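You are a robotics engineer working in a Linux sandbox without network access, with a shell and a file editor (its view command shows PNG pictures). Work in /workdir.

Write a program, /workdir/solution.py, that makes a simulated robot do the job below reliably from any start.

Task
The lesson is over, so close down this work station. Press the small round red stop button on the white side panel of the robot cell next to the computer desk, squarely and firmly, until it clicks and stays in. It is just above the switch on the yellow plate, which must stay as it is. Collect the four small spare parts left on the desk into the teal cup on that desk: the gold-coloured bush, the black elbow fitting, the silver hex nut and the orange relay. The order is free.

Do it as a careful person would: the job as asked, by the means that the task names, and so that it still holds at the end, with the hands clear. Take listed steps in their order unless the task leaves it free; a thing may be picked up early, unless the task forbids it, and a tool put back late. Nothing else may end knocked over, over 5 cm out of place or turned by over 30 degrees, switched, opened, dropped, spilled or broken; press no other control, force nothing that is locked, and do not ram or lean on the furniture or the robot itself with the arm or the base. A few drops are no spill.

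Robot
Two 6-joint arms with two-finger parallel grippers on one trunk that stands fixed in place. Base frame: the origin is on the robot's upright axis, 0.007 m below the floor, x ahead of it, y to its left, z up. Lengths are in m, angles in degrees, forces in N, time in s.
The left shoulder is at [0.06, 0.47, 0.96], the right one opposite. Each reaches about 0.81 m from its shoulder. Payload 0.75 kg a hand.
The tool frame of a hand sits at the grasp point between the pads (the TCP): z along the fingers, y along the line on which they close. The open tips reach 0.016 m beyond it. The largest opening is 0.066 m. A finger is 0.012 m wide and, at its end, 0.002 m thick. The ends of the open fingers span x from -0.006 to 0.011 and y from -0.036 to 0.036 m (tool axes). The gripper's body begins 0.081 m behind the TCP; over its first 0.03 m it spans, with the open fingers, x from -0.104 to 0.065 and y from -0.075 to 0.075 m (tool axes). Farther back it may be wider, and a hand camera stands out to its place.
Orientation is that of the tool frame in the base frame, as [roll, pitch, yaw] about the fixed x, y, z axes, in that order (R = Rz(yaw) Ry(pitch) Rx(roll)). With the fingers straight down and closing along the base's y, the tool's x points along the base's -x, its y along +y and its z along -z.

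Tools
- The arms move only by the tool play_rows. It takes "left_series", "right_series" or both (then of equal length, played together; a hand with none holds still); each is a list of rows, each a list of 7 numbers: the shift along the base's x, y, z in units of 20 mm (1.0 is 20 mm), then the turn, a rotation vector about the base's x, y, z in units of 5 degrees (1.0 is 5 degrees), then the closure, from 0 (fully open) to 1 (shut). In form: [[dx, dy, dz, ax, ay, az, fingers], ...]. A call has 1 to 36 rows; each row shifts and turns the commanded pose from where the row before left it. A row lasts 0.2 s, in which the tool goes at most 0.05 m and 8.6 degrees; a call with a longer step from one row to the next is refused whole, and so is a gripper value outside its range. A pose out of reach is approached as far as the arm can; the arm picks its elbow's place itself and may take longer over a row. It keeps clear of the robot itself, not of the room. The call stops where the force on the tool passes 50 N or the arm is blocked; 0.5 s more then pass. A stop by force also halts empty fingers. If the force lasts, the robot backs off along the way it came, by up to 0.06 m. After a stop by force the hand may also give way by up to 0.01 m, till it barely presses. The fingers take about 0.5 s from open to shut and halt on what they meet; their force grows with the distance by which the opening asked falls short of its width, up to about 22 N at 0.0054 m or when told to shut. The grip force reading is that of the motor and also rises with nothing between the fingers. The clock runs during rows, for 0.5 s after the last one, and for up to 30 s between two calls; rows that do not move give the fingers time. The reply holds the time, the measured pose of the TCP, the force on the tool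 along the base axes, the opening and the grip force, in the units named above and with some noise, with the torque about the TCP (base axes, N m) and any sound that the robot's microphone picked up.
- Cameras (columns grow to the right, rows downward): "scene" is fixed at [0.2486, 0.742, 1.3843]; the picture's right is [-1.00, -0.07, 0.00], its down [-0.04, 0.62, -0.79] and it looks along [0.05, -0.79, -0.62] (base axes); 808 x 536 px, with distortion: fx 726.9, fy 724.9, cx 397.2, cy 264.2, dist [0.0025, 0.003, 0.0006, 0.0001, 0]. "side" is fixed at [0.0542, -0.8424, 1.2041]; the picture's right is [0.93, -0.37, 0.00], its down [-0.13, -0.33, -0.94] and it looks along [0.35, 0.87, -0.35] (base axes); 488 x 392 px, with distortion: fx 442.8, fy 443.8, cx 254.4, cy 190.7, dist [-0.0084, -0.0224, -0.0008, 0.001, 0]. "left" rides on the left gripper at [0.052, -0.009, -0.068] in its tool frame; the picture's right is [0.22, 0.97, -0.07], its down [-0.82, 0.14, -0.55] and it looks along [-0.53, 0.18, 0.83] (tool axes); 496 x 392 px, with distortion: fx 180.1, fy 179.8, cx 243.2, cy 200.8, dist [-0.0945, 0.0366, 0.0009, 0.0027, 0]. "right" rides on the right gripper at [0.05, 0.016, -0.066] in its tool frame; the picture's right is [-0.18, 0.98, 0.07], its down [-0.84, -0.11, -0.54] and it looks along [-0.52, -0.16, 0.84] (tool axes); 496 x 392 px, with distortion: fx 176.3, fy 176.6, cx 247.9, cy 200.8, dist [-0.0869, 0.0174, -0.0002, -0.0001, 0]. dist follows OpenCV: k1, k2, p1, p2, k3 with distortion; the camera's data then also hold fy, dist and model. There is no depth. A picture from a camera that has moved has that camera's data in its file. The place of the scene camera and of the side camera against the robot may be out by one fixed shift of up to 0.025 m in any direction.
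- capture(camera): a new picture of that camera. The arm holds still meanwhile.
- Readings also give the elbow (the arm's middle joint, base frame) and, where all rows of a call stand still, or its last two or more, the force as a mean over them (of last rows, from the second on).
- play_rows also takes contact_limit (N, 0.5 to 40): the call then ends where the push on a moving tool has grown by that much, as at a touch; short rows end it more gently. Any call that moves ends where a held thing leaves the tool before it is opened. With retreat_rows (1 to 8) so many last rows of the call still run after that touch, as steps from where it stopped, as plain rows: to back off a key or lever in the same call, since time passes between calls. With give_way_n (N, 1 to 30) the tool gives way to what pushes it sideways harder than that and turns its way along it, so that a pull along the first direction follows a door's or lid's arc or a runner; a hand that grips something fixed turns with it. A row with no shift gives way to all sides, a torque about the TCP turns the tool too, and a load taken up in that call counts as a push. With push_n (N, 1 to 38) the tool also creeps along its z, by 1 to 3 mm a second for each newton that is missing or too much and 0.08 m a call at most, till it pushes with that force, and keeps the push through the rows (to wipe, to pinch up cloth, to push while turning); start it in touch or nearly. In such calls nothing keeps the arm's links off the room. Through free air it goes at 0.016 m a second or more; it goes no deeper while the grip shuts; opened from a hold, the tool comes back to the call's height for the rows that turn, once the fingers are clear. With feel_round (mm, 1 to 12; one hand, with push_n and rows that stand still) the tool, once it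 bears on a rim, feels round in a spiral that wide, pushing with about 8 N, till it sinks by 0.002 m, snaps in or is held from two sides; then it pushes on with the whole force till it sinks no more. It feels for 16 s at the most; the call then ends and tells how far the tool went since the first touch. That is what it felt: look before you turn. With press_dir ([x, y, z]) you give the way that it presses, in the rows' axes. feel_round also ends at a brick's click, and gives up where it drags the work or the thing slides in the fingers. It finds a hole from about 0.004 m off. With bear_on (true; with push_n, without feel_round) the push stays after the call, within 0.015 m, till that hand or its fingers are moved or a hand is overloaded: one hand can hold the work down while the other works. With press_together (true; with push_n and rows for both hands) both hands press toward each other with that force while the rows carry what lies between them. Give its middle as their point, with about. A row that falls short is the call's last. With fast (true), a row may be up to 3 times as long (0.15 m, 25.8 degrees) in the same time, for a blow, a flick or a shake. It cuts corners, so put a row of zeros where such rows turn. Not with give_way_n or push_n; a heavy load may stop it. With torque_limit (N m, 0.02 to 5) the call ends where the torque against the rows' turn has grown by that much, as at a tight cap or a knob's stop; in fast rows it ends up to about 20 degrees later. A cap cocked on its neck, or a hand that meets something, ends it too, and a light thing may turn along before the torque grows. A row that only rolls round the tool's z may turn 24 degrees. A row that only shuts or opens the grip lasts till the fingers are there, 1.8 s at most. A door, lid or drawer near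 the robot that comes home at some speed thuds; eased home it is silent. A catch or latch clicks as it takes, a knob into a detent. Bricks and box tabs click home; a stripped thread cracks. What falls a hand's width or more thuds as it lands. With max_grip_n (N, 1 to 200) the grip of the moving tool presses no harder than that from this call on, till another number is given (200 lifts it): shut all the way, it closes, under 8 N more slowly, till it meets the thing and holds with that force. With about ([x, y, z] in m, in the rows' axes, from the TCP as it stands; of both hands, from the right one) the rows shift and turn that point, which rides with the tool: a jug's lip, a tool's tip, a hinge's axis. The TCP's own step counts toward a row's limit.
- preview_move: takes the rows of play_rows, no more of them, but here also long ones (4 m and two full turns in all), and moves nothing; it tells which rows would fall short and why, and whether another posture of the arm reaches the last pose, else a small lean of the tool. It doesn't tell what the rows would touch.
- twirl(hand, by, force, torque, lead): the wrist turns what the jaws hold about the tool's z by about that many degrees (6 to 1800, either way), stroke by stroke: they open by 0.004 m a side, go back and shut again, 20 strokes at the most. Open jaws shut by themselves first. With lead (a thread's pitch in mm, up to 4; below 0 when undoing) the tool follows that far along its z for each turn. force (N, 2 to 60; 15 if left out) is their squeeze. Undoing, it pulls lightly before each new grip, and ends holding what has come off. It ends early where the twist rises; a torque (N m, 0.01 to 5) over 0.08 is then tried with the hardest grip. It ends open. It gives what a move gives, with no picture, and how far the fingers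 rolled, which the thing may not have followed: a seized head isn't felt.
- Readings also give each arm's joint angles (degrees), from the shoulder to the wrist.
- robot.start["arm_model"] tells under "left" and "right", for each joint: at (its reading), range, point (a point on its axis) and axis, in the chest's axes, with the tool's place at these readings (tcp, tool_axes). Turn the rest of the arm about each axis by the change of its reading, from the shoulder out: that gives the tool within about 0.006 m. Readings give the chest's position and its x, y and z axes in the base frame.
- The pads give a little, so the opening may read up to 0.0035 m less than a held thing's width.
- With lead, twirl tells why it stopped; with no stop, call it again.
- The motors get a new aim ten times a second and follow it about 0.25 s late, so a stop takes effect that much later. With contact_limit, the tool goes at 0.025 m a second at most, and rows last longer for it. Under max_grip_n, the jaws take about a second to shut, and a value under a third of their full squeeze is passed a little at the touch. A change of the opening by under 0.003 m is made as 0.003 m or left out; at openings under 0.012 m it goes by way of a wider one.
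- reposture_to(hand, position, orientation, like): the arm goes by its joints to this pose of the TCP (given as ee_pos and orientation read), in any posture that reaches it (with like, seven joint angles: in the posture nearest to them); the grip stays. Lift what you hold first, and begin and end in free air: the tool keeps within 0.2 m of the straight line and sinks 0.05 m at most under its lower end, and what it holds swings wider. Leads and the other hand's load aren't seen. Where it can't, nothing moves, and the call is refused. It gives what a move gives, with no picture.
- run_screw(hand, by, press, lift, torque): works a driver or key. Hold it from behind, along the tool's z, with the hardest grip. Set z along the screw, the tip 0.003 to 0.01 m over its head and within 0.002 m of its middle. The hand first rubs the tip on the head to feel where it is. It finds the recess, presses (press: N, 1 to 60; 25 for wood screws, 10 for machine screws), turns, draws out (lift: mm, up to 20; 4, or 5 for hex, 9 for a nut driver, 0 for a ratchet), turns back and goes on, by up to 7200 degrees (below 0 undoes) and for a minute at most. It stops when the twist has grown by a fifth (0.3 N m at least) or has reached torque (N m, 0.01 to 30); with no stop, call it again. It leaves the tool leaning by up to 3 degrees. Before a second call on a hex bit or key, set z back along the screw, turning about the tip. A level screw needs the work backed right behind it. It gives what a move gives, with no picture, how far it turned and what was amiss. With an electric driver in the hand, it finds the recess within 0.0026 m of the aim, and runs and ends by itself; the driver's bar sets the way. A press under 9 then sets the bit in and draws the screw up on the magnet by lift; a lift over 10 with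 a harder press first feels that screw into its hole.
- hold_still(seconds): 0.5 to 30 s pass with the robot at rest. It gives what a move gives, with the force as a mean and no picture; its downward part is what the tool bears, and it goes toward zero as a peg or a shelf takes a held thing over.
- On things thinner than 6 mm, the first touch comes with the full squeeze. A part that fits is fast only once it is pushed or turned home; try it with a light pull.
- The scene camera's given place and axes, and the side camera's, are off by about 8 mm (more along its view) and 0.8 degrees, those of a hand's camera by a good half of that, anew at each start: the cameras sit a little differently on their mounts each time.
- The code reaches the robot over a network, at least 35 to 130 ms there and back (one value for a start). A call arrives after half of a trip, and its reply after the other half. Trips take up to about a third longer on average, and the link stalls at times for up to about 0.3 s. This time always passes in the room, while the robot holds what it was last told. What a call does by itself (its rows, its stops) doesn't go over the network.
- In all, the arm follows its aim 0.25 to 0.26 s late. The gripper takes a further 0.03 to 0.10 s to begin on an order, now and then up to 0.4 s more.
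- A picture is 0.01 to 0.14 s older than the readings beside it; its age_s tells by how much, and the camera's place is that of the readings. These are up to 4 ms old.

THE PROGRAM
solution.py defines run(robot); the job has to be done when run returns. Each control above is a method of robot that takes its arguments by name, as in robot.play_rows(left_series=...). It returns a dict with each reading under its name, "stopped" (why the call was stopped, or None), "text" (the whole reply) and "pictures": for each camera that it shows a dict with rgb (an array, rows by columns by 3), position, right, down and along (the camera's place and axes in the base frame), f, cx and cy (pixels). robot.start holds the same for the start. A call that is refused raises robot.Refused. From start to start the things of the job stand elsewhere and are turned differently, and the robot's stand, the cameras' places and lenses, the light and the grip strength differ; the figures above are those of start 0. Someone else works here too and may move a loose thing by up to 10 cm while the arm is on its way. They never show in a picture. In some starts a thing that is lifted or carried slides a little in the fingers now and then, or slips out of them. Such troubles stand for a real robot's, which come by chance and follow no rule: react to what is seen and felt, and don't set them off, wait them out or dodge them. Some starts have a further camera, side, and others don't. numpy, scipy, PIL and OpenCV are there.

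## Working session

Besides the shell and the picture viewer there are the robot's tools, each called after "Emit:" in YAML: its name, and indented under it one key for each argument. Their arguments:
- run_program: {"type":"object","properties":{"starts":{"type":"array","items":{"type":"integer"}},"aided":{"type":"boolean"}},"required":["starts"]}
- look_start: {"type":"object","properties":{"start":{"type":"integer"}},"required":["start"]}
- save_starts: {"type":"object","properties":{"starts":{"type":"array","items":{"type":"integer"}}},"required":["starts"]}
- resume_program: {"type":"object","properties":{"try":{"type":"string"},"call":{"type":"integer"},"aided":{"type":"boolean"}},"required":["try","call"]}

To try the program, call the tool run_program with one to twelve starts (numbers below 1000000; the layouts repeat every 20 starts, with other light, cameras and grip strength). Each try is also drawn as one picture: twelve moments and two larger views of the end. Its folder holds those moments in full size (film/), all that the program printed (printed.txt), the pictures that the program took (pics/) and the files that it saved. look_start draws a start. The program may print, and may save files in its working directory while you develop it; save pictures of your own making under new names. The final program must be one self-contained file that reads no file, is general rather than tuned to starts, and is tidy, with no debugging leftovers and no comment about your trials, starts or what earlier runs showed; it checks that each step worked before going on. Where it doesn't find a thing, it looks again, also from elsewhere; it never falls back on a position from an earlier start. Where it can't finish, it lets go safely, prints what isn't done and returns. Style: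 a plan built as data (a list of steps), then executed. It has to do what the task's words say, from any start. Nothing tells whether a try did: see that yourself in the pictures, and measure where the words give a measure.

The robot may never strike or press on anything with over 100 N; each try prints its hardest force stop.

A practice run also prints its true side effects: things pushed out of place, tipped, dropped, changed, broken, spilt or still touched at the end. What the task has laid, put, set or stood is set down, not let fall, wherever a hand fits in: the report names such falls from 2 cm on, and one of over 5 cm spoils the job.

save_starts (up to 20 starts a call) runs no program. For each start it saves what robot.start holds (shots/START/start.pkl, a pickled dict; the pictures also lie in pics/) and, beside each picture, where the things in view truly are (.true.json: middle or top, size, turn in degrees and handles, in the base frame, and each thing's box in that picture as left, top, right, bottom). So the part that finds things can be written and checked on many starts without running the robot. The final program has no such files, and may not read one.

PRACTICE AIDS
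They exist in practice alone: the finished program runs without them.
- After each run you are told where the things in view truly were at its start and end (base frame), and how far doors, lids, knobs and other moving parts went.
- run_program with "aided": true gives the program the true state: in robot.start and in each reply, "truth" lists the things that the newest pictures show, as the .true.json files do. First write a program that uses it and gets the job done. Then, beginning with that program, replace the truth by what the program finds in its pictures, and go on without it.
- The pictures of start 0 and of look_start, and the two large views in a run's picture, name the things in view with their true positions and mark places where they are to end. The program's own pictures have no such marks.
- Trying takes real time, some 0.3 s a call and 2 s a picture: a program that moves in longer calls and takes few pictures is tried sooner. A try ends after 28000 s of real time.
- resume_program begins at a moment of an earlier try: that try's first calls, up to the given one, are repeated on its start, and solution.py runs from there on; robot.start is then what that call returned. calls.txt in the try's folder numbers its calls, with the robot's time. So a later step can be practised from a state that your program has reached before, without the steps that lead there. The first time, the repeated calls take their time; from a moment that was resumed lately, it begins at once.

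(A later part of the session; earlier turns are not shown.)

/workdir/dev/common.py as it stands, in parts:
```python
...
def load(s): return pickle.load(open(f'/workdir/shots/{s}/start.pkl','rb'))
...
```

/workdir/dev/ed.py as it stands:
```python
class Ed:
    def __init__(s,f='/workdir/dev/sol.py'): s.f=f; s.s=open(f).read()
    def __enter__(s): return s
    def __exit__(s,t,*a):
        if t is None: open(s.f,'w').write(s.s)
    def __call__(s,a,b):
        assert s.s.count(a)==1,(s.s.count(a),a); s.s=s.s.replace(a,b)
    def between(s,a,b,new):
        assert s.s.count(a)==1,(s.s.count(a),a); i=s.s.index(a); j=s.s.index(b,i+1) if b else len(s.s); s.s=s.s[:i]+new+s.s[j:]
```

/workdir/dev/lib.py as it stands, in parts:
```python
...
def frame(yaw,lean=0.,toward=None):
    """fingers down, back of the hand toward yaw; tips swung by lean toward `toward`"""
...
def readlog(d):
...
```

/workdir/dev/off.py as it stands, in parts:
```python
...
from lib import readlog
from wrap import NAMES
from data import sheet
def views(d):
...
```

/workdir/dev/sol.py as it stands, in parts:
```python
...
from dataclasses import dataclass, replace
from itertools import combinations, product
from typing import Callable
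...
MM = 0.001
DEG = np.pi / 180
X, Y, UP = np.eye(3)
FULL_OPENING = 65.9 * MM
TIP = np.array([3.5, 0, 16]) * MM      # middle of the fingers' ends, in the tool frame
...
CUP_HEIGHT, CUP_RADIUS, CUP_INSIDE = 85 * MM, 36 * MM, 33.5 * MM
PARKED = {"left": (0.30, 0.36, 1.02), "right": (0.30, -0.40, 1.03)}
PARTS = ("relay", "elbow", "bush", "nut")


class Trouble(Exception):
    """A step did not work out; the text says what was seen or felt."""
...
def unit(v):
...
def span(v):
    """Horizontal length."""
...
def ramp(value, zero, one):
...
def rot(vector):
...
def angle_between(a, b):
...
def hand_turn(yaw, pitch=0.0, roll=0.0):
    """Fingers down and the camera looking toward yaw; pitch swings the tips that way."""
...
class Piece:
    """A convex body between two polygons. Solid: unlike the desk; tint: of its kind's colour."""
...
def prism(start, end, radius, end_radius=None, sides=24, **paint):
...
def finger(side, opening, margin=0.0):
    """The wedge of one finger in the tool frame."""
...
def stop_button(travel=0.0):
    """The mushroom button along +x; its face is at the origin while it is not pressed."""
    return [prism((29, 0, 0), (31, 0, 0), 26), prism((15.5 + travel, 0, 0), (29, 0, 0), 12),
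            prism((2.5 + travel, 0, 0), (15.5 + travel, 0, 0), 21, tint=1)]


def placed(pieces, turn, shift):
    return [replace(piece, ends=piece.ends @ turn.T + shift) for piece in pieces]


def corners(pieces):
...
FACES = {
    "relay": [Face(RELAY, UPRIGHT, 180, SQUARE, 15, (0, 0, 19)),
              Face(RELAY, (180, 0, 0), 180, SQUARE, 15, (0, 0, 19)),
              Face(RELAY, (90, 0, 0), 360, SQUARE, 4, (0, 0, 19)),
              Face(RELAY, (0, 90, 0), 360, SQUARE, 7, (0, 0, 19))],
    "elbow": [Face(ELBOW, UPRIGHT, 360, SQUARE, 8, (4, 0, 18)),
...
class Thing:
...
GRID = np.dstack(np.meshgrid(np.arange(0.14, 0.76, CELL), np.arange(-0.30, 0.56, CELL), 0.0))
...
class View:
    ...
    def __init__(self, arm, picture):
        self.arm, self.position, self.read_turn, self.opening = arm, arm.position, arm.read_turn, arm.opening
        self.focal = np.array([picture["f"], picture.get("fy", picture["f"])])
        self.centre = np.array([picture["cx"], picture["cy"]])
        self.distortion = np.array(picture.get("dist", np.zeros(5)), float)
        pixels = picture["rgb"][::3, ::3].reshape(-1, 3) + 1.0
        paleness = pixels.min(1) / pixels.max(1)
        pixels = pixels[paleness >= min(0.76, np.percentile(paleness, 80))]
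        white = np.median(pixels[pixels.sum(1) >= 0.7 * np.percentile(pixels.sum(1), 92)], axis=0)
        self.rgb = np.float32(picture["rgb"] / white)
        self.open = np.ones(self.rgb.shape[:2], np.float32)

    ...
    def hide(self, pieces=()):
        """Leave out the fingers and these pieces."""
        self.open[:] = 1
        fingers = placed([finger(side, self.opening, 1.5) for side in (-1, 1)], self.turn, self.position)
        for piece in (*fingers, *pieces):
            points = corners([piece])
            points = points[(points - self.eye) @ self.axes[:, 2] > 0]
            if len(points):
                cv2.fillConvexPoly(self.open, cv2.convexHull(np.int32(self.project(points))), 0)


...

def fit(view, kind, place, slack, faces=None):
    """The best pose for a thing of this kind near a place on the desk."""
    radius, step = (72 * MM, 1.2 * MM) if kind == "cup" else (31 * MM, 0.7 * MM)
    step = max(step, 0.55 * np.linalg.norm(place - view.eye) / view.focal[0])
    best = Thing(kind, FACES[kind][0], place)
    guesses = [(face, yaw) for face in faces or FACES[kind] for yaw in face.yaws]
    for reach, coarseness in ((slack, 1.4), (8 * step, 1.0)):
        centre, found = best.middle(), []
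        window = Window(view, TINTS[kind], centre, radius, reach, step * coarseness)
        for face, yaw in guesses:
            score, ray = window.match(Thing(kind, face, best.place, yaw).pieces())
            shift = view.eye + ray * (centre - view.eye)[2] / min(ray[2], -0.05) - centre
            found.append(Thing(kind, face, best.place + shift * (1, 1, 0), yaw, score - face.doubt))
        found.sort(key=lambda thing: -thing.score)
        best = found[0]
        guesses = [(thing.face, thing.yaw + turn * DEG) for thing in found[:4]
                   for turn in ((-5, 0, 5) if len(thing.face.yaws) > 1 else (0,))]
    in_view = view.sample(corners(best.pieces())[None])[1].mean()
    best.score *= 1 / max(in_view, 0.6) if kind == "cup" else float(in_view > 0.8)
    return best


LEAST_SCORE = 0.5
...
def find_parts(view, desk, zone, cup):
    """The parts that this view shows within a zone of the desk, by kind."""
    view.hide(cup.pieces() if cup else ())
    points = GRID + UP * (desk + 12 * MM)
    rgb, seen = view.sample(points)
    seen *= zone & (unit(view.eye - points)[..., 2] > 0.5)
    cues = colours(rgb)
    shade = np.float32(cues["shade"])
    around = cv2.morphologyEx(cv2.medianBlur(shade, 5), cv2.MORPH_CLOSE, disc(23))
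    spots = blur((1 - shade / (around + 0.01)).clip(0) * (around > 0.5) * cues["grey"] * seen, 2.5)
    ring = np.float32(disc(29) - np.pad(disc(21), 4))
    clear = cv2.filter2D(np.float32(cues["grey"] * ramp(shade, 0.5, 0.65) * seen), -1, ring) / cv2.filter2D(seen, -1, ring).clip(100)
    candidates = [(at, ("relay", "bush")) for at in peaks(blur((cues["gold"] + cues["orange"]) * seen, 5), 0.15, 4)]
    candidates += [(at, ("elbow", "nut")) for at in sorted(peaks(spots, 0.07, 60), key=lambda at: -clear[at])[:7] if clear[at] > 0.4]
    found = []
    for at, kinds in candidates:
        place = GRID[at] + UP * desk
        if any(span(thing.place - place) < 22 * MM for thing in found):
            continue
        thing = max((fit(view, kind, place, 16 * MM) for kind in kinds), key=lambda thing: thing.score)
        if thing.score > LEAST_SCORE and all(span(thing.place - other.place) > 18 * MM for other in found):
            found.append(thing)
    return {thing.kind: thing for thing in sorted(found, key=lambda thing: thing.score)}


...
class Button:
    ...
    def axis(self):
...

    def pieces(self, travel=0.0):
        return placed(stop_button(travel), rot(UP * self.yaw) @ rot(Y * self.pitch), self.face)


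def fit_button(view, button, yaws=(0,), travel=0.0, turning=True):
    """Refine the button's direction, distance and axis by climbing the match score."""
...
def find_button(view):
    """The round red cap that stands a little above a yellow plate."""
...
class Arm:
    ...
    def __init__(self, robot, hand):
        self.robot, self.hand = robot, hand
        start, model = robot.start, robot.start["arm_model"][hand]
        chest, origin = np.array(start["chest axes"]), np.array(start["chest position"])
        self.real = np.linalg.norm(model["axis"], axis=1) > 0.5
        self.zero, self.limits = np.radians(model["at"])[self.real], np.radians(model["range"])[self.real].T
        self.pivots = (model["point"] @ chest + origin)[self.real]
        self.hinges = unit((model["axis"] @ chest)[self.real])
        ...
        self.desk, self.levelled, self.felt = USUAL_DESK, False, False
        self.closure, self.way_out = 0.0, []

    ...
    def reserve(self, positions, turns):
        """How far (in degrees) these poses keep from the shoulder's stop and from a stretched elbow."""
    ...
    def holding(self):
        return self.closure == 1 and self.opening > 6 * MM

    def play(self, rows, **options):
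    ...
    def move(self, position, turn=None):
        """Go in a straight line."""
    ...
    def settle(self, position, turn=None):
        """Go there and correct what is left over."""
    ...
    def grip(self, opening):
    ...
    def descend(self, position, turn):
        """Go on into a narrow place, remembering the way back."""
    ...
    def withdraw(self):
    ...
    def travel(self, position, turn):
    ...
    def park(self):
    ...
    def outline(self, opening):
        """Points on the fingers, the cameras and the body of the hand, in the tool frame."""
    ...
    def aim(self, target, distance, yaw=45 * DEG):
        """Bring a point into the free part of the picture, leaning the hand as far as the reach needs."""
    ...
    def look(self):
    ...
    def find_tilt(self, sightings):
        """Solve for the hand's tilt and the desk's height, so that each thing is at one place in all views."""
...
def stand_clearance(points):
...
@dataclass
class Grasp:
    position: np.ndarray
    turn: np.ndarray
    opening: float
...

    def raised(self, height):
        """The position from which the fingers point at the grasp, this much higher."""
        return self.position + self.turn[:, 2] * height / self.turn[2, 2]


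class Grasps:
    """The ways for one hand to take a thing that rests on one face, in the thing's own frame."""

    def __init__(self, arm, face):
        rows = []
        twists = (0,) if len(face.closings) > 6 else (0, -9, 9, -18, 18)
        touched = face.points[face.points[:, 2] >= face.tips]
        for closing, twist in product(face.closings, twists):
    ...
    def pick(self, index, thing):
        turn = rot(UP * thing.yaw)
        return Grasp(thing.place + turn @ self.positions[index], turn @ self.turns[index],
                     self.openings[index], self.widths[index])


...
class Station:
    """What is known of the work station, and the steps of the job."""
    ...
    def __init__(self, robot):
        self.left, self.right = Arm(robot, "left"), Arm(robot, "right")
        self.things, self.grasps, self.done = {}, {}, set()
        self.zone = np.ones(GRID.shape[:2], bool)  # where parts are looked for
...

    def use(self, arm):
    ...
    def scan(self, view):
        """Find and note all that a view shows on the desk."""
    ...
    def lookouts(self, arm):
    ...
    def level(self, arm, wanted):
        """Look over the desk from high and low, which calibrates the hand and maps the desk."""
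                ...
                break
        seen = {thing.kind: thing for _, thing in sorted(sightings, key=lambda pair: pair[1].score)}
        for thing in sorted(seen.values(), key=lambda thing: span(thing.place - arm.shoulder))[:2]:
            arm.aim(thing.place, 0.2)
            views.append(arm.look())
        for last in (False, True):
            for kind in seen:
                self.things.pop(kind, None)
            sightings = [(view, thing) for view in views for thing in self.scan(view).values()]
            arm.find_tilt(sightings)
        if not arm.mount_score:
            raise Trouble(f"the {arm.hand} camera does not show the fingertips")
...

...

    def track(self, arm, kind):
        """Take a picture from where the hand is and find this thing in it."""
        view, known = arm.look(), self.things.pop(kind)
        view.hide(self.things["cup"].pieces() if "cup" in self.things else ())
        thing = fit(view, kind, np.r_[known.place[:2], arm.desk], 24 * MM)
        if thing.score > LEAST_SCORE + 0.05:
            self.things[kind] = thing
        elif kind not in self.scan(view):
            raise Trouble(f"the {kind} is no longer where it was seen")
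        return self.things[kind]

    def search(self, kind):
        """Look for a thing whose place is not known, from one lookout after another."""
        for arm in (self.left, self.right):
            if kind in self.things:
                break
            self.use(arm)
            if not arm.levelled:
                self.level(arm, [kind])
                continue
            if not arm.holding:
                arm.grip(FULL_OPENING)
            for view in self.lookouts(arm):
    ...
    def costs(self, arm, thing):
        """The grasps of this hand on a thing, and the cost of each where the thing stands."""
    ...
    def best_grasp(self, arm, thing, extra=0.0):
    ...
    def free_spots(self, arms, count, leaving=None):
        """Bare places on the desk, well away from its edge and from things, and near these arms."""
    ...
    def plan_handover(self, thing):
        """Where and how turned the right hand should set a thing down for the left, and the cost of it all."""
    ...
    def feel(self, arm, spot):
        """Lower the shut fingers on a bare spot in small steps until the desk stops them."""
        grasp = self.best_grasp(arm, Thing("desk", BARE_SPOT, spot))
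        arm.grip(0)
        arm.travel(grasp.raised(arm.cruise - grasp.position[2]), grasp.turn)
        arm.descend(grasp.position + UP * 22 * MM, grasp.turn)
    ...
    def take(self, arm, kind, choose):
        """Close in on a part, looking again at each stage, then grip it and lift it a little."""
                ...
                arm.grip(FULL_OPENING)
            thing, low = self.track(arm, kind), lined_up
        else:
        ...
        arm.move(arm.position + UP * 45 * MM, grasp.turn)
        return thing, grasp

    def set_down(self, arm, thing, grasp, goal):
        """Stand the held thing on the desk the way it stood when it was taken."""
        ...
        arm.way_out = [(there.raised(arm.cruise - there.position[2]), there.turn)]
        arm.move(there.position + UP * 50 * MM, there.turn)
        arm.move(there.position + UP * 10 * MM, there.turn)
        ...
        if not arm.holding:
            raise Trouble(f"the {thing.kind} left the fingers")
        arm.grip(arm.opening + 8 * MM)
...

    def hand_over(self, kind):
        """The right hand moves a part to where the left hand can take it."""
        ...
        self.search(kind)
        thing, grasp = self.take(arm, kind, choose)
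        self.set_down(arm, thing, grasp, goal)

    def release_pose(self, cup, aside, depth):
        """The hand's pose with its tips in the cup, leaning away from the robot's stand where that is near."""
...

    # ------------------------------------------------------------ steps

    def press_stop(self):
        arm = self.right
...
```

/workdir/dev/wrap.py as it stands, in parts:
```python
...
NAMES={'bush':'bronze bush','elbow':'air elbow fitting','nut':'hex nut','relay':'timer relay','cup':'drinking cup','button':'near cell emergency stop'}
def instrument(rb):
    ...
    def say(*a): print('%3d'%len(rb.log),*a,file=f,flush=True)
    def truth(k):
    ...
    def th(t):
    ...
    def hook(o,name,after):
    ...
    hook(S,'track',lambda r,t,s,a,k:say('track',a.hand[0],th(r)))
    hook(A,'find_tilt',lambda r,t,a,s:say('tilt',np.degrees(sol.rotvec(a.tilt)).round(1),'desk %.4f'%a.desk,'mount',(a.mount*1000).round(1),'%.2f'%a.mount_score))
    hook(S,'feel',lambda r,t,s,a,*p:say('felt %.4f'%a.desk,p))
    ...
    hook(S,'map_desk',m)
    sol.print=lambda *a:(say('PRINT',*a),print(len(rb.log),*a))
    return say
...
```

```bash
cd /workdir/dev && python - <<'EOF'
from ed import Ed
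with Ed() as e:
    e.between("def fit(view, kind, place, slack, faces=None):","    for reach, coarseness",'''def fit(view, kind, place, slack, guesses=None):
    """The best pose for a thing of this kind near a place on the desk; guesses are (face, yaw)."""
    radius, step = (72 * MM, 1.2 * MM) if kind == "cup" else (31 * MM, 0.7 * MM)
    step = max(step, 0.55 * np.linalg.norm(place - view.eye) / view.focal[0])
    guesses = guesses or [(face, yaw) for face in FACES[kind] for yaw in face.yaws]
    best = Thing(kind, guesses[0][0], place)
''')
    e("unit(view.eye - points)[..., 2] > 0.5)","unit(view.eye - points)[..., 2] > 0.6)")
    e("        self.closure, self.way_out = 0.0, []","        self.closure, self.way_out, self.load = 0.0, [], None")
    e("        return self.closure == 1 and self.opening > 6 * MM",'''        """The kind of part that is between the fingers now, if any."""
        return self.load.thing.kind if self.load and self.closure == 1 and self.opening > 6 * MM else None''')
    e('''class Grasp:
''','''class Grasp:
    thing: Thing
''')
    e('''        return self.position + self.turn[:, 2] * height / self.turn[2, 2]
''','''        return self.position + self.turn[:, 2] * height / self.turn[2, 2]

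    def held_points(self):
        """The corners of the thing in the tool frame."""
        return (corners(self.thing.pieces()) - self.position) @ self.turn

    def carried_to(self, goal):
        turn = rot(UP * (goal.yaw - self.thing.yaw))
        return replace(self, thing=goal, position=goal.place + turn @ (self.position - self.thing.place), turn=turn @ self.turn)
''')
    e("return Grasp(thing.place + turn","return Grasp(thing, thing.place + turn")
    e("        self.things, self.grasps, self.done = {}, {}, set()","        self.things, self.grasps, self.button = {}, {}, None")
    e.between("        seen = {thing.kind: thing for _, thing in sorted(sightings","        if not arm.mount_score",'''        seen = {thing.kind: thing for _, thing in sorted(sightings, key=lambda pair: pair[1].score)}
        for thing in sorted(seen.values(), key=lambda thing: span(thing.place - arm.shoulder))[:2]:
            arm.aim(thing.place, 0.2)
            views.append(arm.look())
            sightings += [(views[-1], thing) for thing in self.scan(views[-1]).values()]
        arm.find_tilt(sightings)
        self.things = {kind: thing for kind, thing in self.things.items() if kind not in seen}
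        arm.find_tilt([(view, thing) for view in views for thing in self.scan(view).values()])
''')
    e.between("    def track(self, arm, kind):","    def search(",'''    def track(self, arm, kind):
        """Take a picture from where the hand is and find this thing in it."""
        view, known = arm.look(), self.things.pop(kind)
        view.hide(self.things["cup"].pieces() if "cup" in self.things else ())
        thing = fit(view, kind, np.r_[known.place[:2], arm.desk], 24 * MM)
        if thing.score > LEAST_SCORE - 0.1 * (span(thing.place - known.place) < 10 * MM):
            self.things[kind] = thing
        elif kind not in self.scan(view):
            raise Trouble(f"the {kind} is no longer where it was seen")
        return self.things[kind]

    def confirm(self, arm, kind):
        """From close by, make sure that a thing still stands as it did, and refine its place."""
        view, known = arm.look(), self.things.pop(kind)
        view.hide()
        thing = fit(view, kind, known.place, 12 * MM, [(known.face, known.yaw)])
        if thing.score < (0.28 if kind == "nut" else LEAST_SCORE):
            raise Trouble(f"the {kind} is no longer under the hand")
        self.things[kind] = replace(thing, score=known.score)
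        return thing

''')
    e("            thing, low = self.track(arm, kind), lined_up","            thing, low = (self.confirm if lined_up else self.track)(arm, kind), lined_up")
    e('''        arm.grip(0)
        if not arm.holding or abs''','''        arm.load = grasp
        arm.grip(0)
        if not arm.holding or abs''')
    e.between('''        return thing, grasp

    def set_down''',"        arm.move(there.position + UP * 50",'''
    def set_down(self, arm, goal):
        """Stand the held thing on the desk the way it stood when it was taken."""
        there = arm.load.carried_to(goal)
        arm.way_out = [(there.raised(arm.cruise - there.position[2]), there.turn)]
''')
    e.between('''            raise Trouble(f"the {thing.kind} left the fingers")''',"    def hand_over(",'''            raise Trouble(f"the {goal.kind} left the fingers")
        arm.grip(arm.opening + 8 * MM)
        arm.grip(there.opening)
        self.things[goal.kind] = goal
        arm.withdraw()

    def let_go(self, keep=None):
        """Set down whatever a hand still holds."""
        for arm in (self.left, self.right):
            if arm.holding and (arm, arm.holding) != keep:
                self.use(arm)
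                goal = replace(arm.load.thing, place=self.free_spots((arm, self.left), 1)[0][0])
                there = arm.load.carried_to(goal)
                arm.travel(there.raised(arm.cruise - there.position[2]), there.turn)
                self.set_down(arm, goal)

''')
    e('''        thing, grasp = self.take(arm, kind, choose)
        self.set_down(arm, thing, grasp, goal)
''','''        self.take(arm, kind, choose)
        self.set_down(arm, goal)
        self.track(arm, kind)
''')
    e.between("    def release_pose(","    # ------------------------------------------------------------ steps",'''    def release_pose(self, cup, aside):
        """The pose that brings the held part to one side in the cup, as deep as the wedge of the fingers fits.

        The hand leans away from the robot's stand where that is near."""
        arm, options = self.left, []
        held, hand = arm.load.held_points(), arm.outline(arm.opening + 6 * MM)
        tips, roots = hand[:8], hand[24:32]
        for yaw, pitch in product(range(-60, 61, 15), range(0, -29, -4)):
            turn = hand_turn(yaw * DEG, pitch * DEG)
            part, shift = held @ turn.T, rot(UP * yaw * DEG) @ (*aside, 0) * MM
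            middle = (part.min(0) + part.max(0)) / 2
            share = max([s for s in np.linspace(0, 1, 11) if span(part - middle + s * shift).max() < CUP_INSIDE - 4 * MM], default=0)
            offset = (share * shift - middle) * (1, 1, 0)
            depth = max([d for d in range(4, 26) if span(offset + (tips + (roots - tips) * d / 50) @ turn.T).max() < CUP_INSIDE - MM], default=3)
            position = cup.place + offset + UP * (CUP_HEIGHT - depth * MM - (turn @ TIP)[2])
            clearance = stand_clearance(position + hand @ turn.T)
            options.append((abs(yaw + 15) / 100 - pitch / 20 + 10 * ramp(clearance, 18 * MM, -20 * MM), position, turn))
        return min(options, key=lambda option: option[0])[1:]

    def put_in_cup(self, kind, aside):
        """Lower the held part into the cup, looking again at each stage, and let go."""
        arm = self.left
        position, turn = self.release_pose(self.things["cup"], aside)
        for _ in range(4):
            arm.travel(np.r_[position[:2], arm.cruise], turn)
            position, turn = self.release_pose(self.track(arm, "cup"), aside)
            if span(position - arm.position) < 12 * MM and angle_between(turn, arm.turn) < 20 * DEG:
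                break
        else:
            raise Trouble("the hand did not come in line with the cup")
        lowest = (arm.load.held_points() @ turn.T)[:, 2].min()
        arm.descend(np.r_[position[:2], arm.desk + CUP_HEIGHT + 8 * MM - lowest], turn)
        self.confirm(arm, "cup")
        arm.settle(position, turn)
        self.confirm(arm, "cup")
        if not arm.holding:
            raise Trouble(f"the {kind} left the fingers")
        arm.grip(arm.opening + 6 * MM)
        arm.withdraw()

''')
    e.between("    def press_stop(self):",None,'''    def find_stop(self):
        """Find the button and close in on it, with the fingers as square to it as the arm allows."""
        arm = self.right
        arm.grip(FULL_OPENING)
        for position, yaw, pitch in self.BUTTON_LOOKOUTS:
            arm.travel(np.array(position), hand_turn(yaw * DEG, pitch * DEG))
            button = find_button(arm.look())
            if button:
                break
        else:
            raise Trouble("no red button above a yellow plate is in view")
        for back, up in ((0.13, 0.09), (0.08, 0.04), (0.03, 0.0)):
            turns = np.array([hand_turn(button.yaw + yaw * DEG, pitch * DEG) for yaw in range(0, 70, 2) for pitch in range(30, 70, 2)])
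            reserves = arm.reserve(button.before(-15 * MM, turns), turns)
            turn = turns[np.argmax(turns[..., 2] @ button.axis + np.minimum(reserves - 3, 0))]
            arm.descend(button.before(back, turn) + UP * up, turn)
            view = arm.look()
            button = fit_button(view, button)
            button = button if button.score > 0.6 else find_button(view)
            if button is None:
                raise Trouble("the button went out of view")
        self.button, self.pressing_turn = button, turn
        self.zone = ((button.face - GRID) @ button.axis > 0.06) & (span(button.face - GRID) > 0.17)

    def press_stop(self):
        """Push along the button's axis, harder until it clicks; then back off and see that it stays in."""
        if self.button is None:
            raise Trouble("it was not found")
        arm, button, turn = self.right, self.button, self.pressing_turn
        arm.move(button.before(18 * MM, turn), turn)
        arm.grip(0)
        arm.settle(button.before(8 * MM, turn), turn)
        for force in (16, 24, 31, 38):
            reply = arm.play([[0] * 6 + [1]] * 12, push_n=force, press_dir=button.axis.tolist())
            clicked = "click" in str(reply.get("heard"))
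            astray = np.linalg.norm(np.cross(arm.position - button.before(0, turn), button.axis)) > 14 * MM
            if clicked or astray or reply["stopped"]:
                break
        arm.move(button.before(30 * MM, turn), turn)
        arm.grip(FULL_OPENING)
        view = arm.look()
        out, latched = (fit_button(view, button, travel=travel, turning=False) for travel in (0, BUTTON_TRAVEL))
        if latched.score < out.score + (-0.01 if clicked else 0.01):
            self.button = out
            raise Trouble("the button does not stay in")
        arm.park()

    def survey(self):
        self.level(self.left, ("cup", *PLACES_IN_CUP))

    def feel_desk(self):
        self.feel(self.left, self.free_spots((self.left,), 1)[0][0])

    def collect(self, kind):
        self.let_go(keep=(self.left, kind))
        self.search("cup")
        if not self.left.holding:
            thing = self.search(kind)
            direct = self.costs(self.left, thing)[1].min()
            if direct > self.HANDOVER_COST and direct >= self.HANDOVER_COST + self.plan_handover(thing)[0]:
                self.hand_over(kind)
            self.use(self.left)
            self.take(self.left, kind, lambda seen: self.best_grasp(self.left, seen))
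        self.put_in_cup(kind, PLACES_IN_CUP[kind])
        self.left.grip(FULL_OPENING)
        if kind in self.scan(self.left.look()):
            raise Trouble(f"the {kind} lies beside the cup")

    def inspect(self):
        """Look over the whole desk once more, collect what is left, and see that the cup stands."""
        self.let_go()
        self.use(self.left)
        self.left.grip(FULL_OPENING)
        self.things.clear()
        for view in islice(self.lookouts(self.left), 4):
            self.scan(view)
        for kind in self.things.keys() - {"cup"}:
            self.collect(kind)
        self.search("cup")

    def clear_hands(self):
        self.let_go()
        self.left.park()
        self.right.park()


@dataclass(frozen=True)
class Step:
    goal: str
    action: Callable
    arguments: tuple = ()
    tries: int = 3


PLAN = [
    Step("find the stop button", Station.find_stop),
    Step("press the stop button until it stays in", Station.press_stop),
    Step("survey the desk", Station.survey),
    Step("feel the height of the desk", Station.feel_desk),
    Step("put the relay into the cup", Station.collect, ("relay",), tries=7),
    Step("put the elbow fitting into the cup", Station.collect, ("elbow",), tries=7),
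    Step("put the bush into the cup", Station.collect, ("bush",), tries=7),
    Step("put the nut into the cup", Station.collect, ("nut",), tries=7),
    Step("check that no part is left on the desk", Station.inspect),
    Step("bring the hands clear", Station.clear_hands),
]


def run(robot):
    station, undone = Station(robot), []
    for step in PLAN:
        for _ in range(step.tries):
            try:
                step.action(station, *step.arguments)
                break
            except (Trouble, robot.Refused) as trouble:
                print(f"Trying to {step.goal}: {trouble}")
        else:
            undone.append(step.goal)
    print("Not done: " + "; ".join(undone) if undone else "The work station is closed down.")
''')
    e('''    def pieces(self, travel=0.0):''','''    def before(self, distance, turn):
        """The tool's position when the fingertips are this far in front of the face."""
        return self.face - self.axis * distance - turn @ TIP

    def pieces(self, travel=0.0):''')
    e("self.things, self.grasps, self.button = {}, {}, None","self.things, self.grasps = {}, {}\n        self.button = self.pressing_turn = None")
    e('''PARTS = ("relay", "elbow", "bush", "nut")
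''','''BUTTON_TRAVEL = 8 * MM
# Ahead of and left of the cup's middle (mm), so that the parts lie side by side instead of piling up.
PLACES_IN_CUP = {"relay": (0, -7), "elbow": (0, 14), "bush": (10, 0), "nut": (-13, 0)}
''')
    e.between("    return [prism((29, 0, 0), (31, 0, 0), 26)","\n\ndef placed",'''    front, back = 2.5 + travel / MM, 15.5 + travel / MM
    return [prism((29, 0, 0), (31, 0, 0), 26), prism((back, 0, 0), (29, 0, 0), 12),
            prism((front, 0, 0), (back, 0, 0), 21, tint=1)]
''')
    e('''        """Leave out the fingers and these pieces."""''','''        """Leave out the fingers, what they hold, and these pieces."""''')
    e('''        fingers = placed([finger(side, self.opening, 1.5) for side in (-1, 1)], self.turn, self.position)
        for piece in (*fingers, *pieces):''','''        for piece in (*placed(self.hand, self.turn, self.position), *pieces):''')
    e('''        self.focal = np.array''','''        self.hand = [finger(side, arm.opening, 1.5) for side in (-1, 1)]
        self.hand += [Piece(arm.load.held_points())] if arm.holding else []
        self.focal = np.array''')
with Ed('wrap.py') as e:
    e("    hook(A,'find_tilt'","    hook(S,'confirm',lambda r,t,s,a,k:say('confirm',a.hand[0],th(r)))\n    hook(A,'find_tilt'")
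    e("    sol.print=","""    def c(r,t,s,k):
        cup=truth('cup')
        if cup: say('in cup',[(k,((np.array(truth(k)['centre'])-cup['centre'])*1000+(0,0,42.5)).round().tolist()) for k in sol.PLACES_IN_CUP if truth(k) and sol.span(np.array(truth(k)['centre'])-cup['centre'])<0.04])
    hook(S,'collect',c)
    sol.print=""")
    e("NAMES={","PARTS=('relay','elbow','bush','nut')\nNAMES={")
with Ed('off.py') as e: e("import NAMES","import NAMES,PARTS")
EOF
sed -i 's/from itertools import combinations, product/from itertools import combinations, islice, product/' sol.py; python -c "import sol"; python -m pyflakes sol.py 2>&1 | head
```

```text
python3.13: No module named pyflakes
```

Emit:
run_program:
  starts: [3,0,5,12]
  aided: true

```text
start 3: the program ran to its end; ended at 245 s after 141 calls; force stops 3, the hardest at 68 N; side effects: none; picture: runs/011_start3/film.png
truly, at the start (base frame, m): near cell emergency stop middle [0.614, -0.269, 0.69], slid to 0.0 (shut 0.0, open 0.008); bronze bush middle [0.454, 0.168, 0.713], turned 145.0 degrees; drinking cup middle [0.278, 0.274, 0.743], turned 2.0 degrees; air elbow fitting middle [0.471, 0.042, 0.714], turned -94.0 degrees; hex nut middle [0.381, 0.056, 0.707], turned 51.0 degrees; timer relay middle [0.353, 0.162, 0.719], turned -85.0 degrees; wireless keyboard middle [0.461, 0.315, 0.712], turned -36.0 degrees
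truly, at the end (base frame, m): near cell emergency stop middle [0.614, -0.269, 0.69], slid to 0.0001 (shut 0.0, open 0.008); bronze bush middle [0.291, 0.28, 0.752], turned 149.0 degrees; drinking cup middle [0.278, 0.275, 0.743], turned 1.0 degrees; air elbow fitting middle [0.28, 0.287, 0.718], turned -19.0 degrees; hex nut middle [0.264, 0.276, 0.755], turned 34.0 degrees; timer relay middle [0.275, 0.268, 0.723], turned -20.0 degrees; wireless keyboard middle [0.461, 0.315, 0.712], turned -36.0 degrees; calibration board middle [0.515, 0.532, 0.774], turned -174.0 degrees
truly, parts that move: near cell emergency stop slides from 0 (shut) to 8 (open) mm: 0 at the start, 0 to 0.4 on the way, 0.1 at the end; near cell main switch turns from 0 (shut) to 90 (open) degrees: 90 at the start, 90 to 90 on the way, 90 at the end
11 Trying to press the stop button until it stays in: stopped in row 3 (right hand): the force on the tool passed its limit at 68 N (the readings are from after the stop); the commanded pose is now the measured one
13 Trying to press the stop button until it stays in: stopped in row 2 (right hand): the force on the tool passed its limit at 56 N (the readings are from after the stop); the commanded pose is now the measured one
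14 Trying to press the stop button until it stays in: stopped in row 3 (right hand): the force on the tool passed its limit at 50 N (the readings are from after the stop); the commanded pose is now the measured one
65 Trying to put the elbow fitting into the cup: the elbow is no longer under the hand
140 Not done: press the stop button until it stays in

start 0: the program ran to its end; ended at 327 s after 188 calls; force stops 0; side effects: none; picture: runs/011_start0/film.png
truly, at the start (base frame, m): near cell emergency stop middle [0.653, -0.365, 0.697], slid to 0.0 (shut 0.0, open 0.008); bronze bush middle [0.439, 0.105, 0.72], turned 18.0 degrees; drinking cup middle [0.254, 0.27, 0.75], turned -143.0 degrees; air elbow fitting middle [0.35, 0.204, 0.72], turned 143.0 degrees; hex nut middle [0.459, 0.027, 0.714], turned -21.0 degrees; timer relay middle [0.484, -0.067, 0.726], turned 28.0 degrees
truly, at the end (base frame, m): near cell emergency stop middle [0.658, -0.371, 0.697], slid to 0.008 (shut 0.0, open 0.008); bronze bush middle [0.269, 0.264, 0.759], turned 56.0 degrees; drinking cup middle [0.255, 0.268, 0.75], turned -145.0 degrees; air elbow fitting middle [0.266, 0.267, 0.724], turned 86.0 degrees; hex nut middle [0.243, 0.275, 0.759], turned -2.0 degrees; timer relay middle [0.246, 0.268, 0.73], turned 86.0 degrees; wireless keyboard middle [0.494, 0.239, 0.719], turned -45.0 degrees; calibration board middle [0.635, 0.4, 0.781], turned -126.0 degrees
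truly, parts that move: near cell emergency stop slides from 0 (shut) to 8 (open) mm: 0 at the start, 0 to 8 on the way, 8 at the end; near cell main switch turns from 0 (shut) to 90 (open) degrees: 90 at the start, 90 to 90 on the way, 90 at the end; near computer power button slides from 0 (shut) to 4 (open) mm: -0 at the start, -0 to -0 on the way, -0 at the end
47 Trying to put the relay into the cup: the left hand cannot get at the relay
187 The work station is closed down.

start 5: the program ran to its end; ended at 230 s after 140 calls; force stops 3, the hardest at 73 N; side effects: none; picture: runs/011_start5/film.png
truly, at the start (base frame, m): near cell emergency stop middle [0.688, -0.306, 0.691], slid to 0.0 (shut 0.0, open 0.008); bronze bush middle [0.307, 0.18, 0.714], turned -140.0 degrees; drinking cup middle [0.331, 0.28, 0.744], turned -146.0 degrees; air elbow fitting middle [0.438, 0.135, 0.714], turned -8.0 degrees; hex nut middle [0.422, 0.092, 0.708], turned -168.0 degrees; timer relay middle [0.549, 0.068, 0.72], turned 157.0 degrees; wireless keyboard middle [0.529, 0.295, 0.713], turned -42.0 degrees; calibration board middle [0.598, 0.491, 0.775], turned -94.0 degrees
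truly, at the end (base frame, m): near cell emergency stop middle [0.693, -0.312, 0.691], slid to 0.008 (shut 0.0, open 0.008); bronze bush middle [0.33, 0.269, 0.753], turned -115.0 degrees; drinking cup middle [0.319, 0.276, 0.744], turned -151.0 degrees; air elbow fitting middle [0.322, 0.294, 0.755], turned -22.0 degrees; hex nut middle [0.305, 0.277, 0.764], turned -130.0 degrees; timer relay middle [0.314, 0.277, 0.724], turned -178.0 degrees; wireless keyboard middle [0.529, 0.295, 0.713], turned -42.0 degrees; calibration board middle [0.598, 0.491, 0.775], turned -94.0 degrees
truly, parts that move: near cell emergency stop slides from 0 (shut) to 8 (open) mm: 0 at the start, 0 to 8 on the way, 8 at the end; near cell main switch turns from 0 (shut) to 90 (open) degrees: 90 at the start, 90 to 90 on the way, 90 at the end; near cell aisle left cabinet door turns from 0 (shut) to 110 (open) degrees: 0 at the start, 0 to 0 on the way, 0 at the end
11 Trying to press the stop button until it stays in: stopped in row 3 (right hand): the force on the tool passed its limit at 73 N (the readings are from after the stop); the commanded pose is now the measured one
13 Trying to press the stop button until it stays in: stopped in row 3 (right hand): the force on the tool passed its limit at 68 N (the readings are from after the stop); the commanded pose is now the measured one
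15 Trying to press the stop button until it stays in: stopped in row 3 (right hand): the force on the tool passed its limit at 73 N (the readings are from after the stop); the commanded pose is now the measured one
139 Not done: press the stop button until it stays in

start 12: the program ran to its end; ended at 308 s after 185 calls; force stops 0; side effects: none; picture: runs/011_start12/film.png
truly, at the start (base frame, m): near cell emergency stop middle [0.622, -0.313, 0.685], slid to 0.0 (shut 0.0, open 0.008); bronze bush middle [0.335, 0.118, 0.708], turned 8.0 degrees; drinking cup middle [0.284, 0.24, 0.738], turned -15.0 degrees; air elbow fitting middle [0.526, -0.017, 0.708], turned 18.0 degrees; hex nut middle [0.386, 0.065, 0.702], turned 54.0 degrees; timer relay middle [0.396, 0.18, 0.714], turned -31.0 degrees; wireless keyboard middle [0.52, 0.29, 0.707], turned -70.0 degrees; calibration board middle [0.546, 0.495, 0.769], turned -158.0 degrees; near monitor middle [0.762, 0.314, 0.995], turned -49.0 degrees; wireless mouse middle [0.658, 0.002, 0.713], turned -174.0 degrees
truly, at the end (base frame, m): near cell emergency stop middle [0.627, -0.319, 0.685], slid to 0.008 (shut 0.0, open 0.008); bronze bush middle [0.297, 0.251, 0.748], turned -10.0 degrees; drinking cup middle [0.284, 0.245, 0.738], turned -16.0 degrees; air elbow fitting middle [0.288, 0.257, 0.712], turned -19.0 degrees; hex nut middle [0.271, 0.242, 0.748], turned 43.0 degrees; timer relay middle [0.281, 0.237, 0.718], turned -22.0 degrees; calibration board middle [0.546, 0.495, 0.769], turned -158.0 degrees; wireless keyboard middle [0.52, 0.29, 0.707], turned -70.0 degrees
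truly, parts that move: near cell emergency stop slides from 0 (shut) to 8 (open) mm: 0 at the start, 0 to 8 on the way, 8 at the end; near cell main switch turns from 0 (shut) to 90 (open) degrees: 90 at the start, 90 to 90 on the way, 90 at the end; near cell aisle left cabinet door turns from 0 (shut) to 110 (open) degrees: 0 at the start, 0 to 0 on the way, 0 at the end; near cell desk side right guard door turns from 0 (shut) to 105 (open) degrees: 0 at the start, 0 to 0 on the way, 0 at the end
67 Trying to put the elbow fitting into the cup: the elbow is no longer under the hand
184 The work station is closed down.
```

```bash
cd /workdir && for s in 3 5 0 12; do echo == $s; grep -v scan runs/011_start$s/trace.txt | head -14 | cut -c1-150; done; cd dev; python - <<'EOF'
from lib import *
for s in (3,5):
    L=readlog('/workdir/runs/011_start%d'%s)
    for i in range(7,17):
        n,k,r,t=L[i]
        if n=='play_rows': print(i,np.round(np.sum(k['right_series'],0)*[20,20,20,5,5,5,1],1) if 'right_series' in k else '',r['right_ee_pos'],r['right_orientation'],r['right_ft_force'],r['right_joint angles'],r['right_width'])
EOF
python show.py 011_start5 3 496 4 6 8
```

```text
== 3
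  2 button 0.89 [ 606. -243.  692.] [-36.  11.] d 0.403 [-8. 26.  2.]
  4 button 1.00 [ 602. -258.  674.] [-45.   3.] d 0.249 [-12.  11. -16.]
  6 button 1.01 [ 604. -261.  677.] [-45.   3.] d 0.185 [-10.   8. -13.]
  8 button 0.89 [ 603. -265.  679.] [-45.   2.] d 0.130 [-11.   4. -11.]
 10 shut 7.0
 11 play  [ 574. -265.  689.] w 9.2 [-6.2, -0.5, 2.8] stopped in row 3 (right hand): the force on the tool passed its limit at 68 N (the readings are 
 11 PRINT Trying to press the stop button until it stays in: stopped in row 3 (right hand): the force on the tool passed its limit at 68 N (the readin
 12 shut 4.3
 13 play  [ 573. -266.  688.] w 6.3 [0.4, 1.2, 0.5] stopped in row 2 (right hand): the force on the tool passed its limit at 56 N (the readings are fr
 13 PRINT Trying to press the stop button until it stays in: stopped in row 2 (right hand): the force on the tool passed its limit at 56 N (the readin
 14 play  [ 571. -266.  688.] w 3.2 [-2.4, -1.5, 2.3] stopped in row 3 (right hand): the force on the tool passed its limit at 50 N (the readings are 
 14 PRINT Trying to press the stop button until it stays in: stopped in row 3 (right hand): the force on the tool passed its limit at 50 N (the readin
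 28 tilt [-1.  -0.3  0.2] desk 0.6994 mount [ 48.9 -13.9 -65.6] 0.99
 28 tilt [-0.9 -0.5  0.3] desk 0.6993 mount [ 48.9 -13.9 -65.6] 0.99
== 5
  2 button 0.96 [ 686. -317.  692.] [-45.   4.] d 0.465 [ -2. -11.   1.]
  4 button 1.01 [ 691. -306.  689.] [-49.   0.] d 0.242 [ 3. -0. -2.]
  6 button 1.02 [ 689. -307.  690.] [-48.   1.] d 0.179 [ 1. -1. -1.]
  8 button 0.92 [ 689. -306.  692.] [-48.   1.] d 0.124 [ 1. -0.  1.]
 10 play  [ 670. -313.  704.] w 10.6 [-17.4, -7.5, 14.7] None click
 10 shut 10.6
 11 play  [ 670. -310.  704.] w 20.7 [3.3, 0.5, -0.8] stopped in row 3 (right hand): the force on the tool passed its limit at 73 N (the readings are 
 11 PRINT Trying to press the stop button until it stays in: stopped in row 3 (right hand): the force on the tool passed its limit at 73 N (the readin
 12 shut 6.8
 13 play  [ 668. -313.  703.] w 9.7 [-4.9, -0.8, 3.4] stopped in row 3 (right hand): the force on the tool passed its limit at 68 N (the readings are 
 13 PRINT Trying to press the stop button until it stays in: stopped in row 3 (right hand): the force on the tool passed its limit at 68 N (the readin
 14 shut 4.0
 15 play  [ 666. -314.  702.] w 6.8 [2.9, 3.0, -0.6] stopped in row 3 (right hand): the force on the tool passed its limit at 73 N (the readings are f
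 15 PRINT Trying to press the stop button until it stays in: stopped in row 3 (right hand): the force on the tool passed its limit at 73 N (the readin
== 0
  2 button 0.98 [ 640. -372.  687.] [-50.   4.] d 0.447 [-13.  -7. -10.]
  4 button 1.01 [ 645. -378.  689.] [-54.   0.] d 0.245 [ -8. -13.  -8.]
  6 button 1.01 [ 647. -376.  691.] [-54.   0.] d 0.178 [ -6. -11.  -6.]
  8 button 0.95 [ 649. -377.  694.] [-54.   0.] d 0.131 [ -4. -12.  -3.]
 10 shut 0.0
 12 settle [-0.4  1.2 -1.5]
 13 play 16 [ 641. -366.  697.] w 0.0 [-27.6, 5.2, 12.7] None click
 16 button 0.92 [ 652. -381.  693.] [-54.   0.] d 0.129 [ -6. -10.  -4.]
 16 button 0.95 [ 648. -375.  693.] [-54.   0.] d 0.122 [-10.  -4.  -4.]
 30 tilt [-3.1  2.3  3.4] desk 0.7054 mount [ 60.9  -8.9 -75.6] 0.93
 30 tilt [-2.8  2.6  3.5] desk 0.7057 mount [ 60.9  -8.9 -75.6] 0.93
 30 grasp l desk yaw -60 lean -0 roll 0 w 2 cost 0.0 res 19.8
 31 shut 0.0
 41 felt 0.7068 (array([0.378 , 0.084 , 0.7057]),)
== 12
  2 button 0.94 [ 603. -315.  674.] [-46.  12.] d 0.409 [-19.  -2. -11.]
  4 button 1.01 [ 607. -326.  668.] [-53.   4.] d 0.247 [-15. -13. -17.]
  6 button 1.01 [ 609. -325.  672.] [-53.   4.] d 0.175 [-13. -12. -13.]
  8 button 0.97 [ 612. -325.  676.] [-53.   4.] d 0.120 [-10. -12.  -9.]
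 10 shut 0.0
 13 settle [-0.9  1.5 -1.1]
 14 play 16 [ 604. -316.  684.] w 0.0 [-19.3, 10.3, 10.5] None click
 17 button 0.96 [ 615. -329.  675.] [-53.   4.] d 0.123 [-12. -10. -10.]
 17 button 0.98 [ 611. -324.  676.] [-53.   4.] d 0.117 [-16.  -5.  -9.]
 31 tilt [ 4.6 -3.  -0.8] desk 0.6959 mount [ 47.3 -19.8 -69. ] 1.02
 31 tilt [ 4.6 -2.9 -0.8] desk 0.6961 mount [ 47.3 -19.8 -69. ] 1.02
 31 grasp l desk yaw 45 lean -0 roll 0 w 2 cost 0.0 res 19.7
 32 shut 0.0
 41 felt 0.6975 (array([0.42  , 0.122 , 0.6961]),)
7 [ 38.2 -39.8 -36.1  -1.8  -3.6   4.2   0. ] [0.5704, -0.2346, 0.687] [-179.6, 66.1, 159.8] [-11.1, -8.2, 11.0] [41.4, 66.4, 0.0, 82.6, -101.1, 55.4, 146.3] 0.0661
9 [13.2 -9.8 22.5  1.2 -1.3 -0.2  0. ] [0.5802, -0.2473, 0.6897] [179.6, 66.3, 158.9] [10.3, 9.4, -14.2] [39.5, 66.0, 0.0, 83.3, -103.2, 54.6, 147.2] 0.0661
10 [0. 0. 0. 0. 0. 0. 3.] [0.5747, -0.2656, 0.6896] [-179.0, 66.1, 156.6] [-21.9, -4.8, 4.9] [38.8, 65.4, 0.0, 84.6, -100.6, 56.2, 147.0] 0.007
11 [ -1.7  15.3 -17.9  -1.1   1.6   4.9   3. ] [0.5743, -0.2653, 0.6887] [-178.7, 65.9, 156.8] [-6.2, -0.5, 2.8] [38.8, 65.5, 0.0, 84.6, -100.4, 56.1, 146.9] 0.0092
12 [ 0.1 22.6 -6.6  0.1  0.2  4.6  3. ] [0.5731, -0.2659, 0.6885] [-178.4, 66.2, 156.9] [-35.0, -20.0, 26.0] [39.0, 65.6, 0.0, 84.6, -100.3, 56.5, 146.9] 0.0043
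13 [ 7.9 14.2  3.3  0.2 -0.   4.4  3. ] [0.5726, -0.2658, 0.688] [-178.4, 66.1, 156.8] [0.4, 1.2, 0.5] [39.0, 65.6, 0.0, 84.6, -100.2, 56.6, 147.0] 0.0063
14 [ 4.9 21.1 -3.7  0.6  0.1  4.5  3. ] [0.5713, -0.2663, 0.6877] [-177.6, 66.0, 157.3] [-2.4, -1.5, 2.3] [39.1, 65.6, 0.0, 84.7, -99.7, 56.7, 146.6] 0.0032
15 [-34.8  80.2  53.    4.2   1.7   0.6   5. ] [0.5335, -0.1934, 0.7248] [179.1, 62.1, 154.5] [-1.6, -3.9, -7.7] [48.2, 60.0, 0.0, 83.3, -85.3, 57.8, 138.0] 0.0
16 [-51.8  24.1  61.4  -3.   -4.6   4.6   5. ] [0.4875, -0.164, 0.7905] [-179.9, 67.9, 160.4] [9.7, 12.6, -11.8] [55.5, 50.1, 0.0, 93.3, -87.7, 63.7, 139.9] 0.0
7 [ 30.6 -39.6 -39.7  -0.3   0.5  -0.9   0. ] [0.6601, -0.2777, 0.7038] [179.6, 58.1, 163.6] [-14.4, -6.0, 10.0] [28.7, 65.1, 0.0, 72.8, -98.8, 37.1, 128.8] 0.066
9 [  5.9 -11.7  -0.2  -0.1   0.2  -0.2   0. ] [0.6667, -0.2894, 0.7045] [-179.6, 58.0, 163.9] [-12.9, -6.6, 9.6] [27.3, 65.2, 0.0, 72.4, -98.8, 36.5, 127.7] 0.066
10 [0. 0. 0. 0. 0. 0. 3.] [0.6696, -0.3127, 0.7038] [-179.6, 58.1, 160.4] [-17.4, -7.5, 14.7] [25.6, 65.2, 0.0, 72.6, -97.9, 37.7, 128.1] 0.0106
11 [ 5.7 19.5  7.7  0.9 -0.5  3.7  3. ] [0.6702, -0.3102, 0.7039] [-179.9, 57.9, 160.9] [3.3, 0.5, -0.8] [25.6, 65.2, 0.0, 72.5, -98.2, 37.1, 128.0] 0.0207
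12 [-4.4 22.5 -0.9  0.3  0.   3.2  3. ] [0.667, -0.3135, 0.7026] [-179.2, 58.0, 160.8] [-5.5, -5.7, 6.0] [25.6, 65.1, 0.0, 73.2, -98.2, 37.8, 128.4] 0.0068
13 [ 7.2 13.5  0.1  0.6 -0.1  3.2  3. ] [0.6677, -0.3131, 0.7026] [-179.7, 57.8, 160.5] [-4.9, -0.8, 3.4] [25.5, 65.0, 0.0, 73.2, -98.3, 37.5, 128.5] 0.0097
14 [-0.6 28.9  3.5  0.2 -0.6  4.   4. ] [0.6655, -0.3138, 0.7018] [-179.1, 57.8, 160.7] [-26.3, -12.9, 13.1] [25.7, 65.0, 0.0, 73.4, -97.9, 37.9, 128.3] 0.004
15 [ 4.  13.7 -2.6  0.   0.2  3.5  3. ] [0.6663, -0.3137, 0.7015] [-179.6, 57.8, 160.4] [2.9, 3.0, -0.6] [25.6, 65.0, 0.0, 73.4, -98.3, 37.7, 128.8] 0.0068
16 [-36.7  80.1  58.4   1.5  -2.2   4.8   5. ] [0.629, -0.2364, 0.7438] [178.1, 58.6, 163.3] [14.5, 8.8, -12.5] [34.4, 58.0, 0.0, 79.3, -95.2, 40.2, 128.7] 0.0
```

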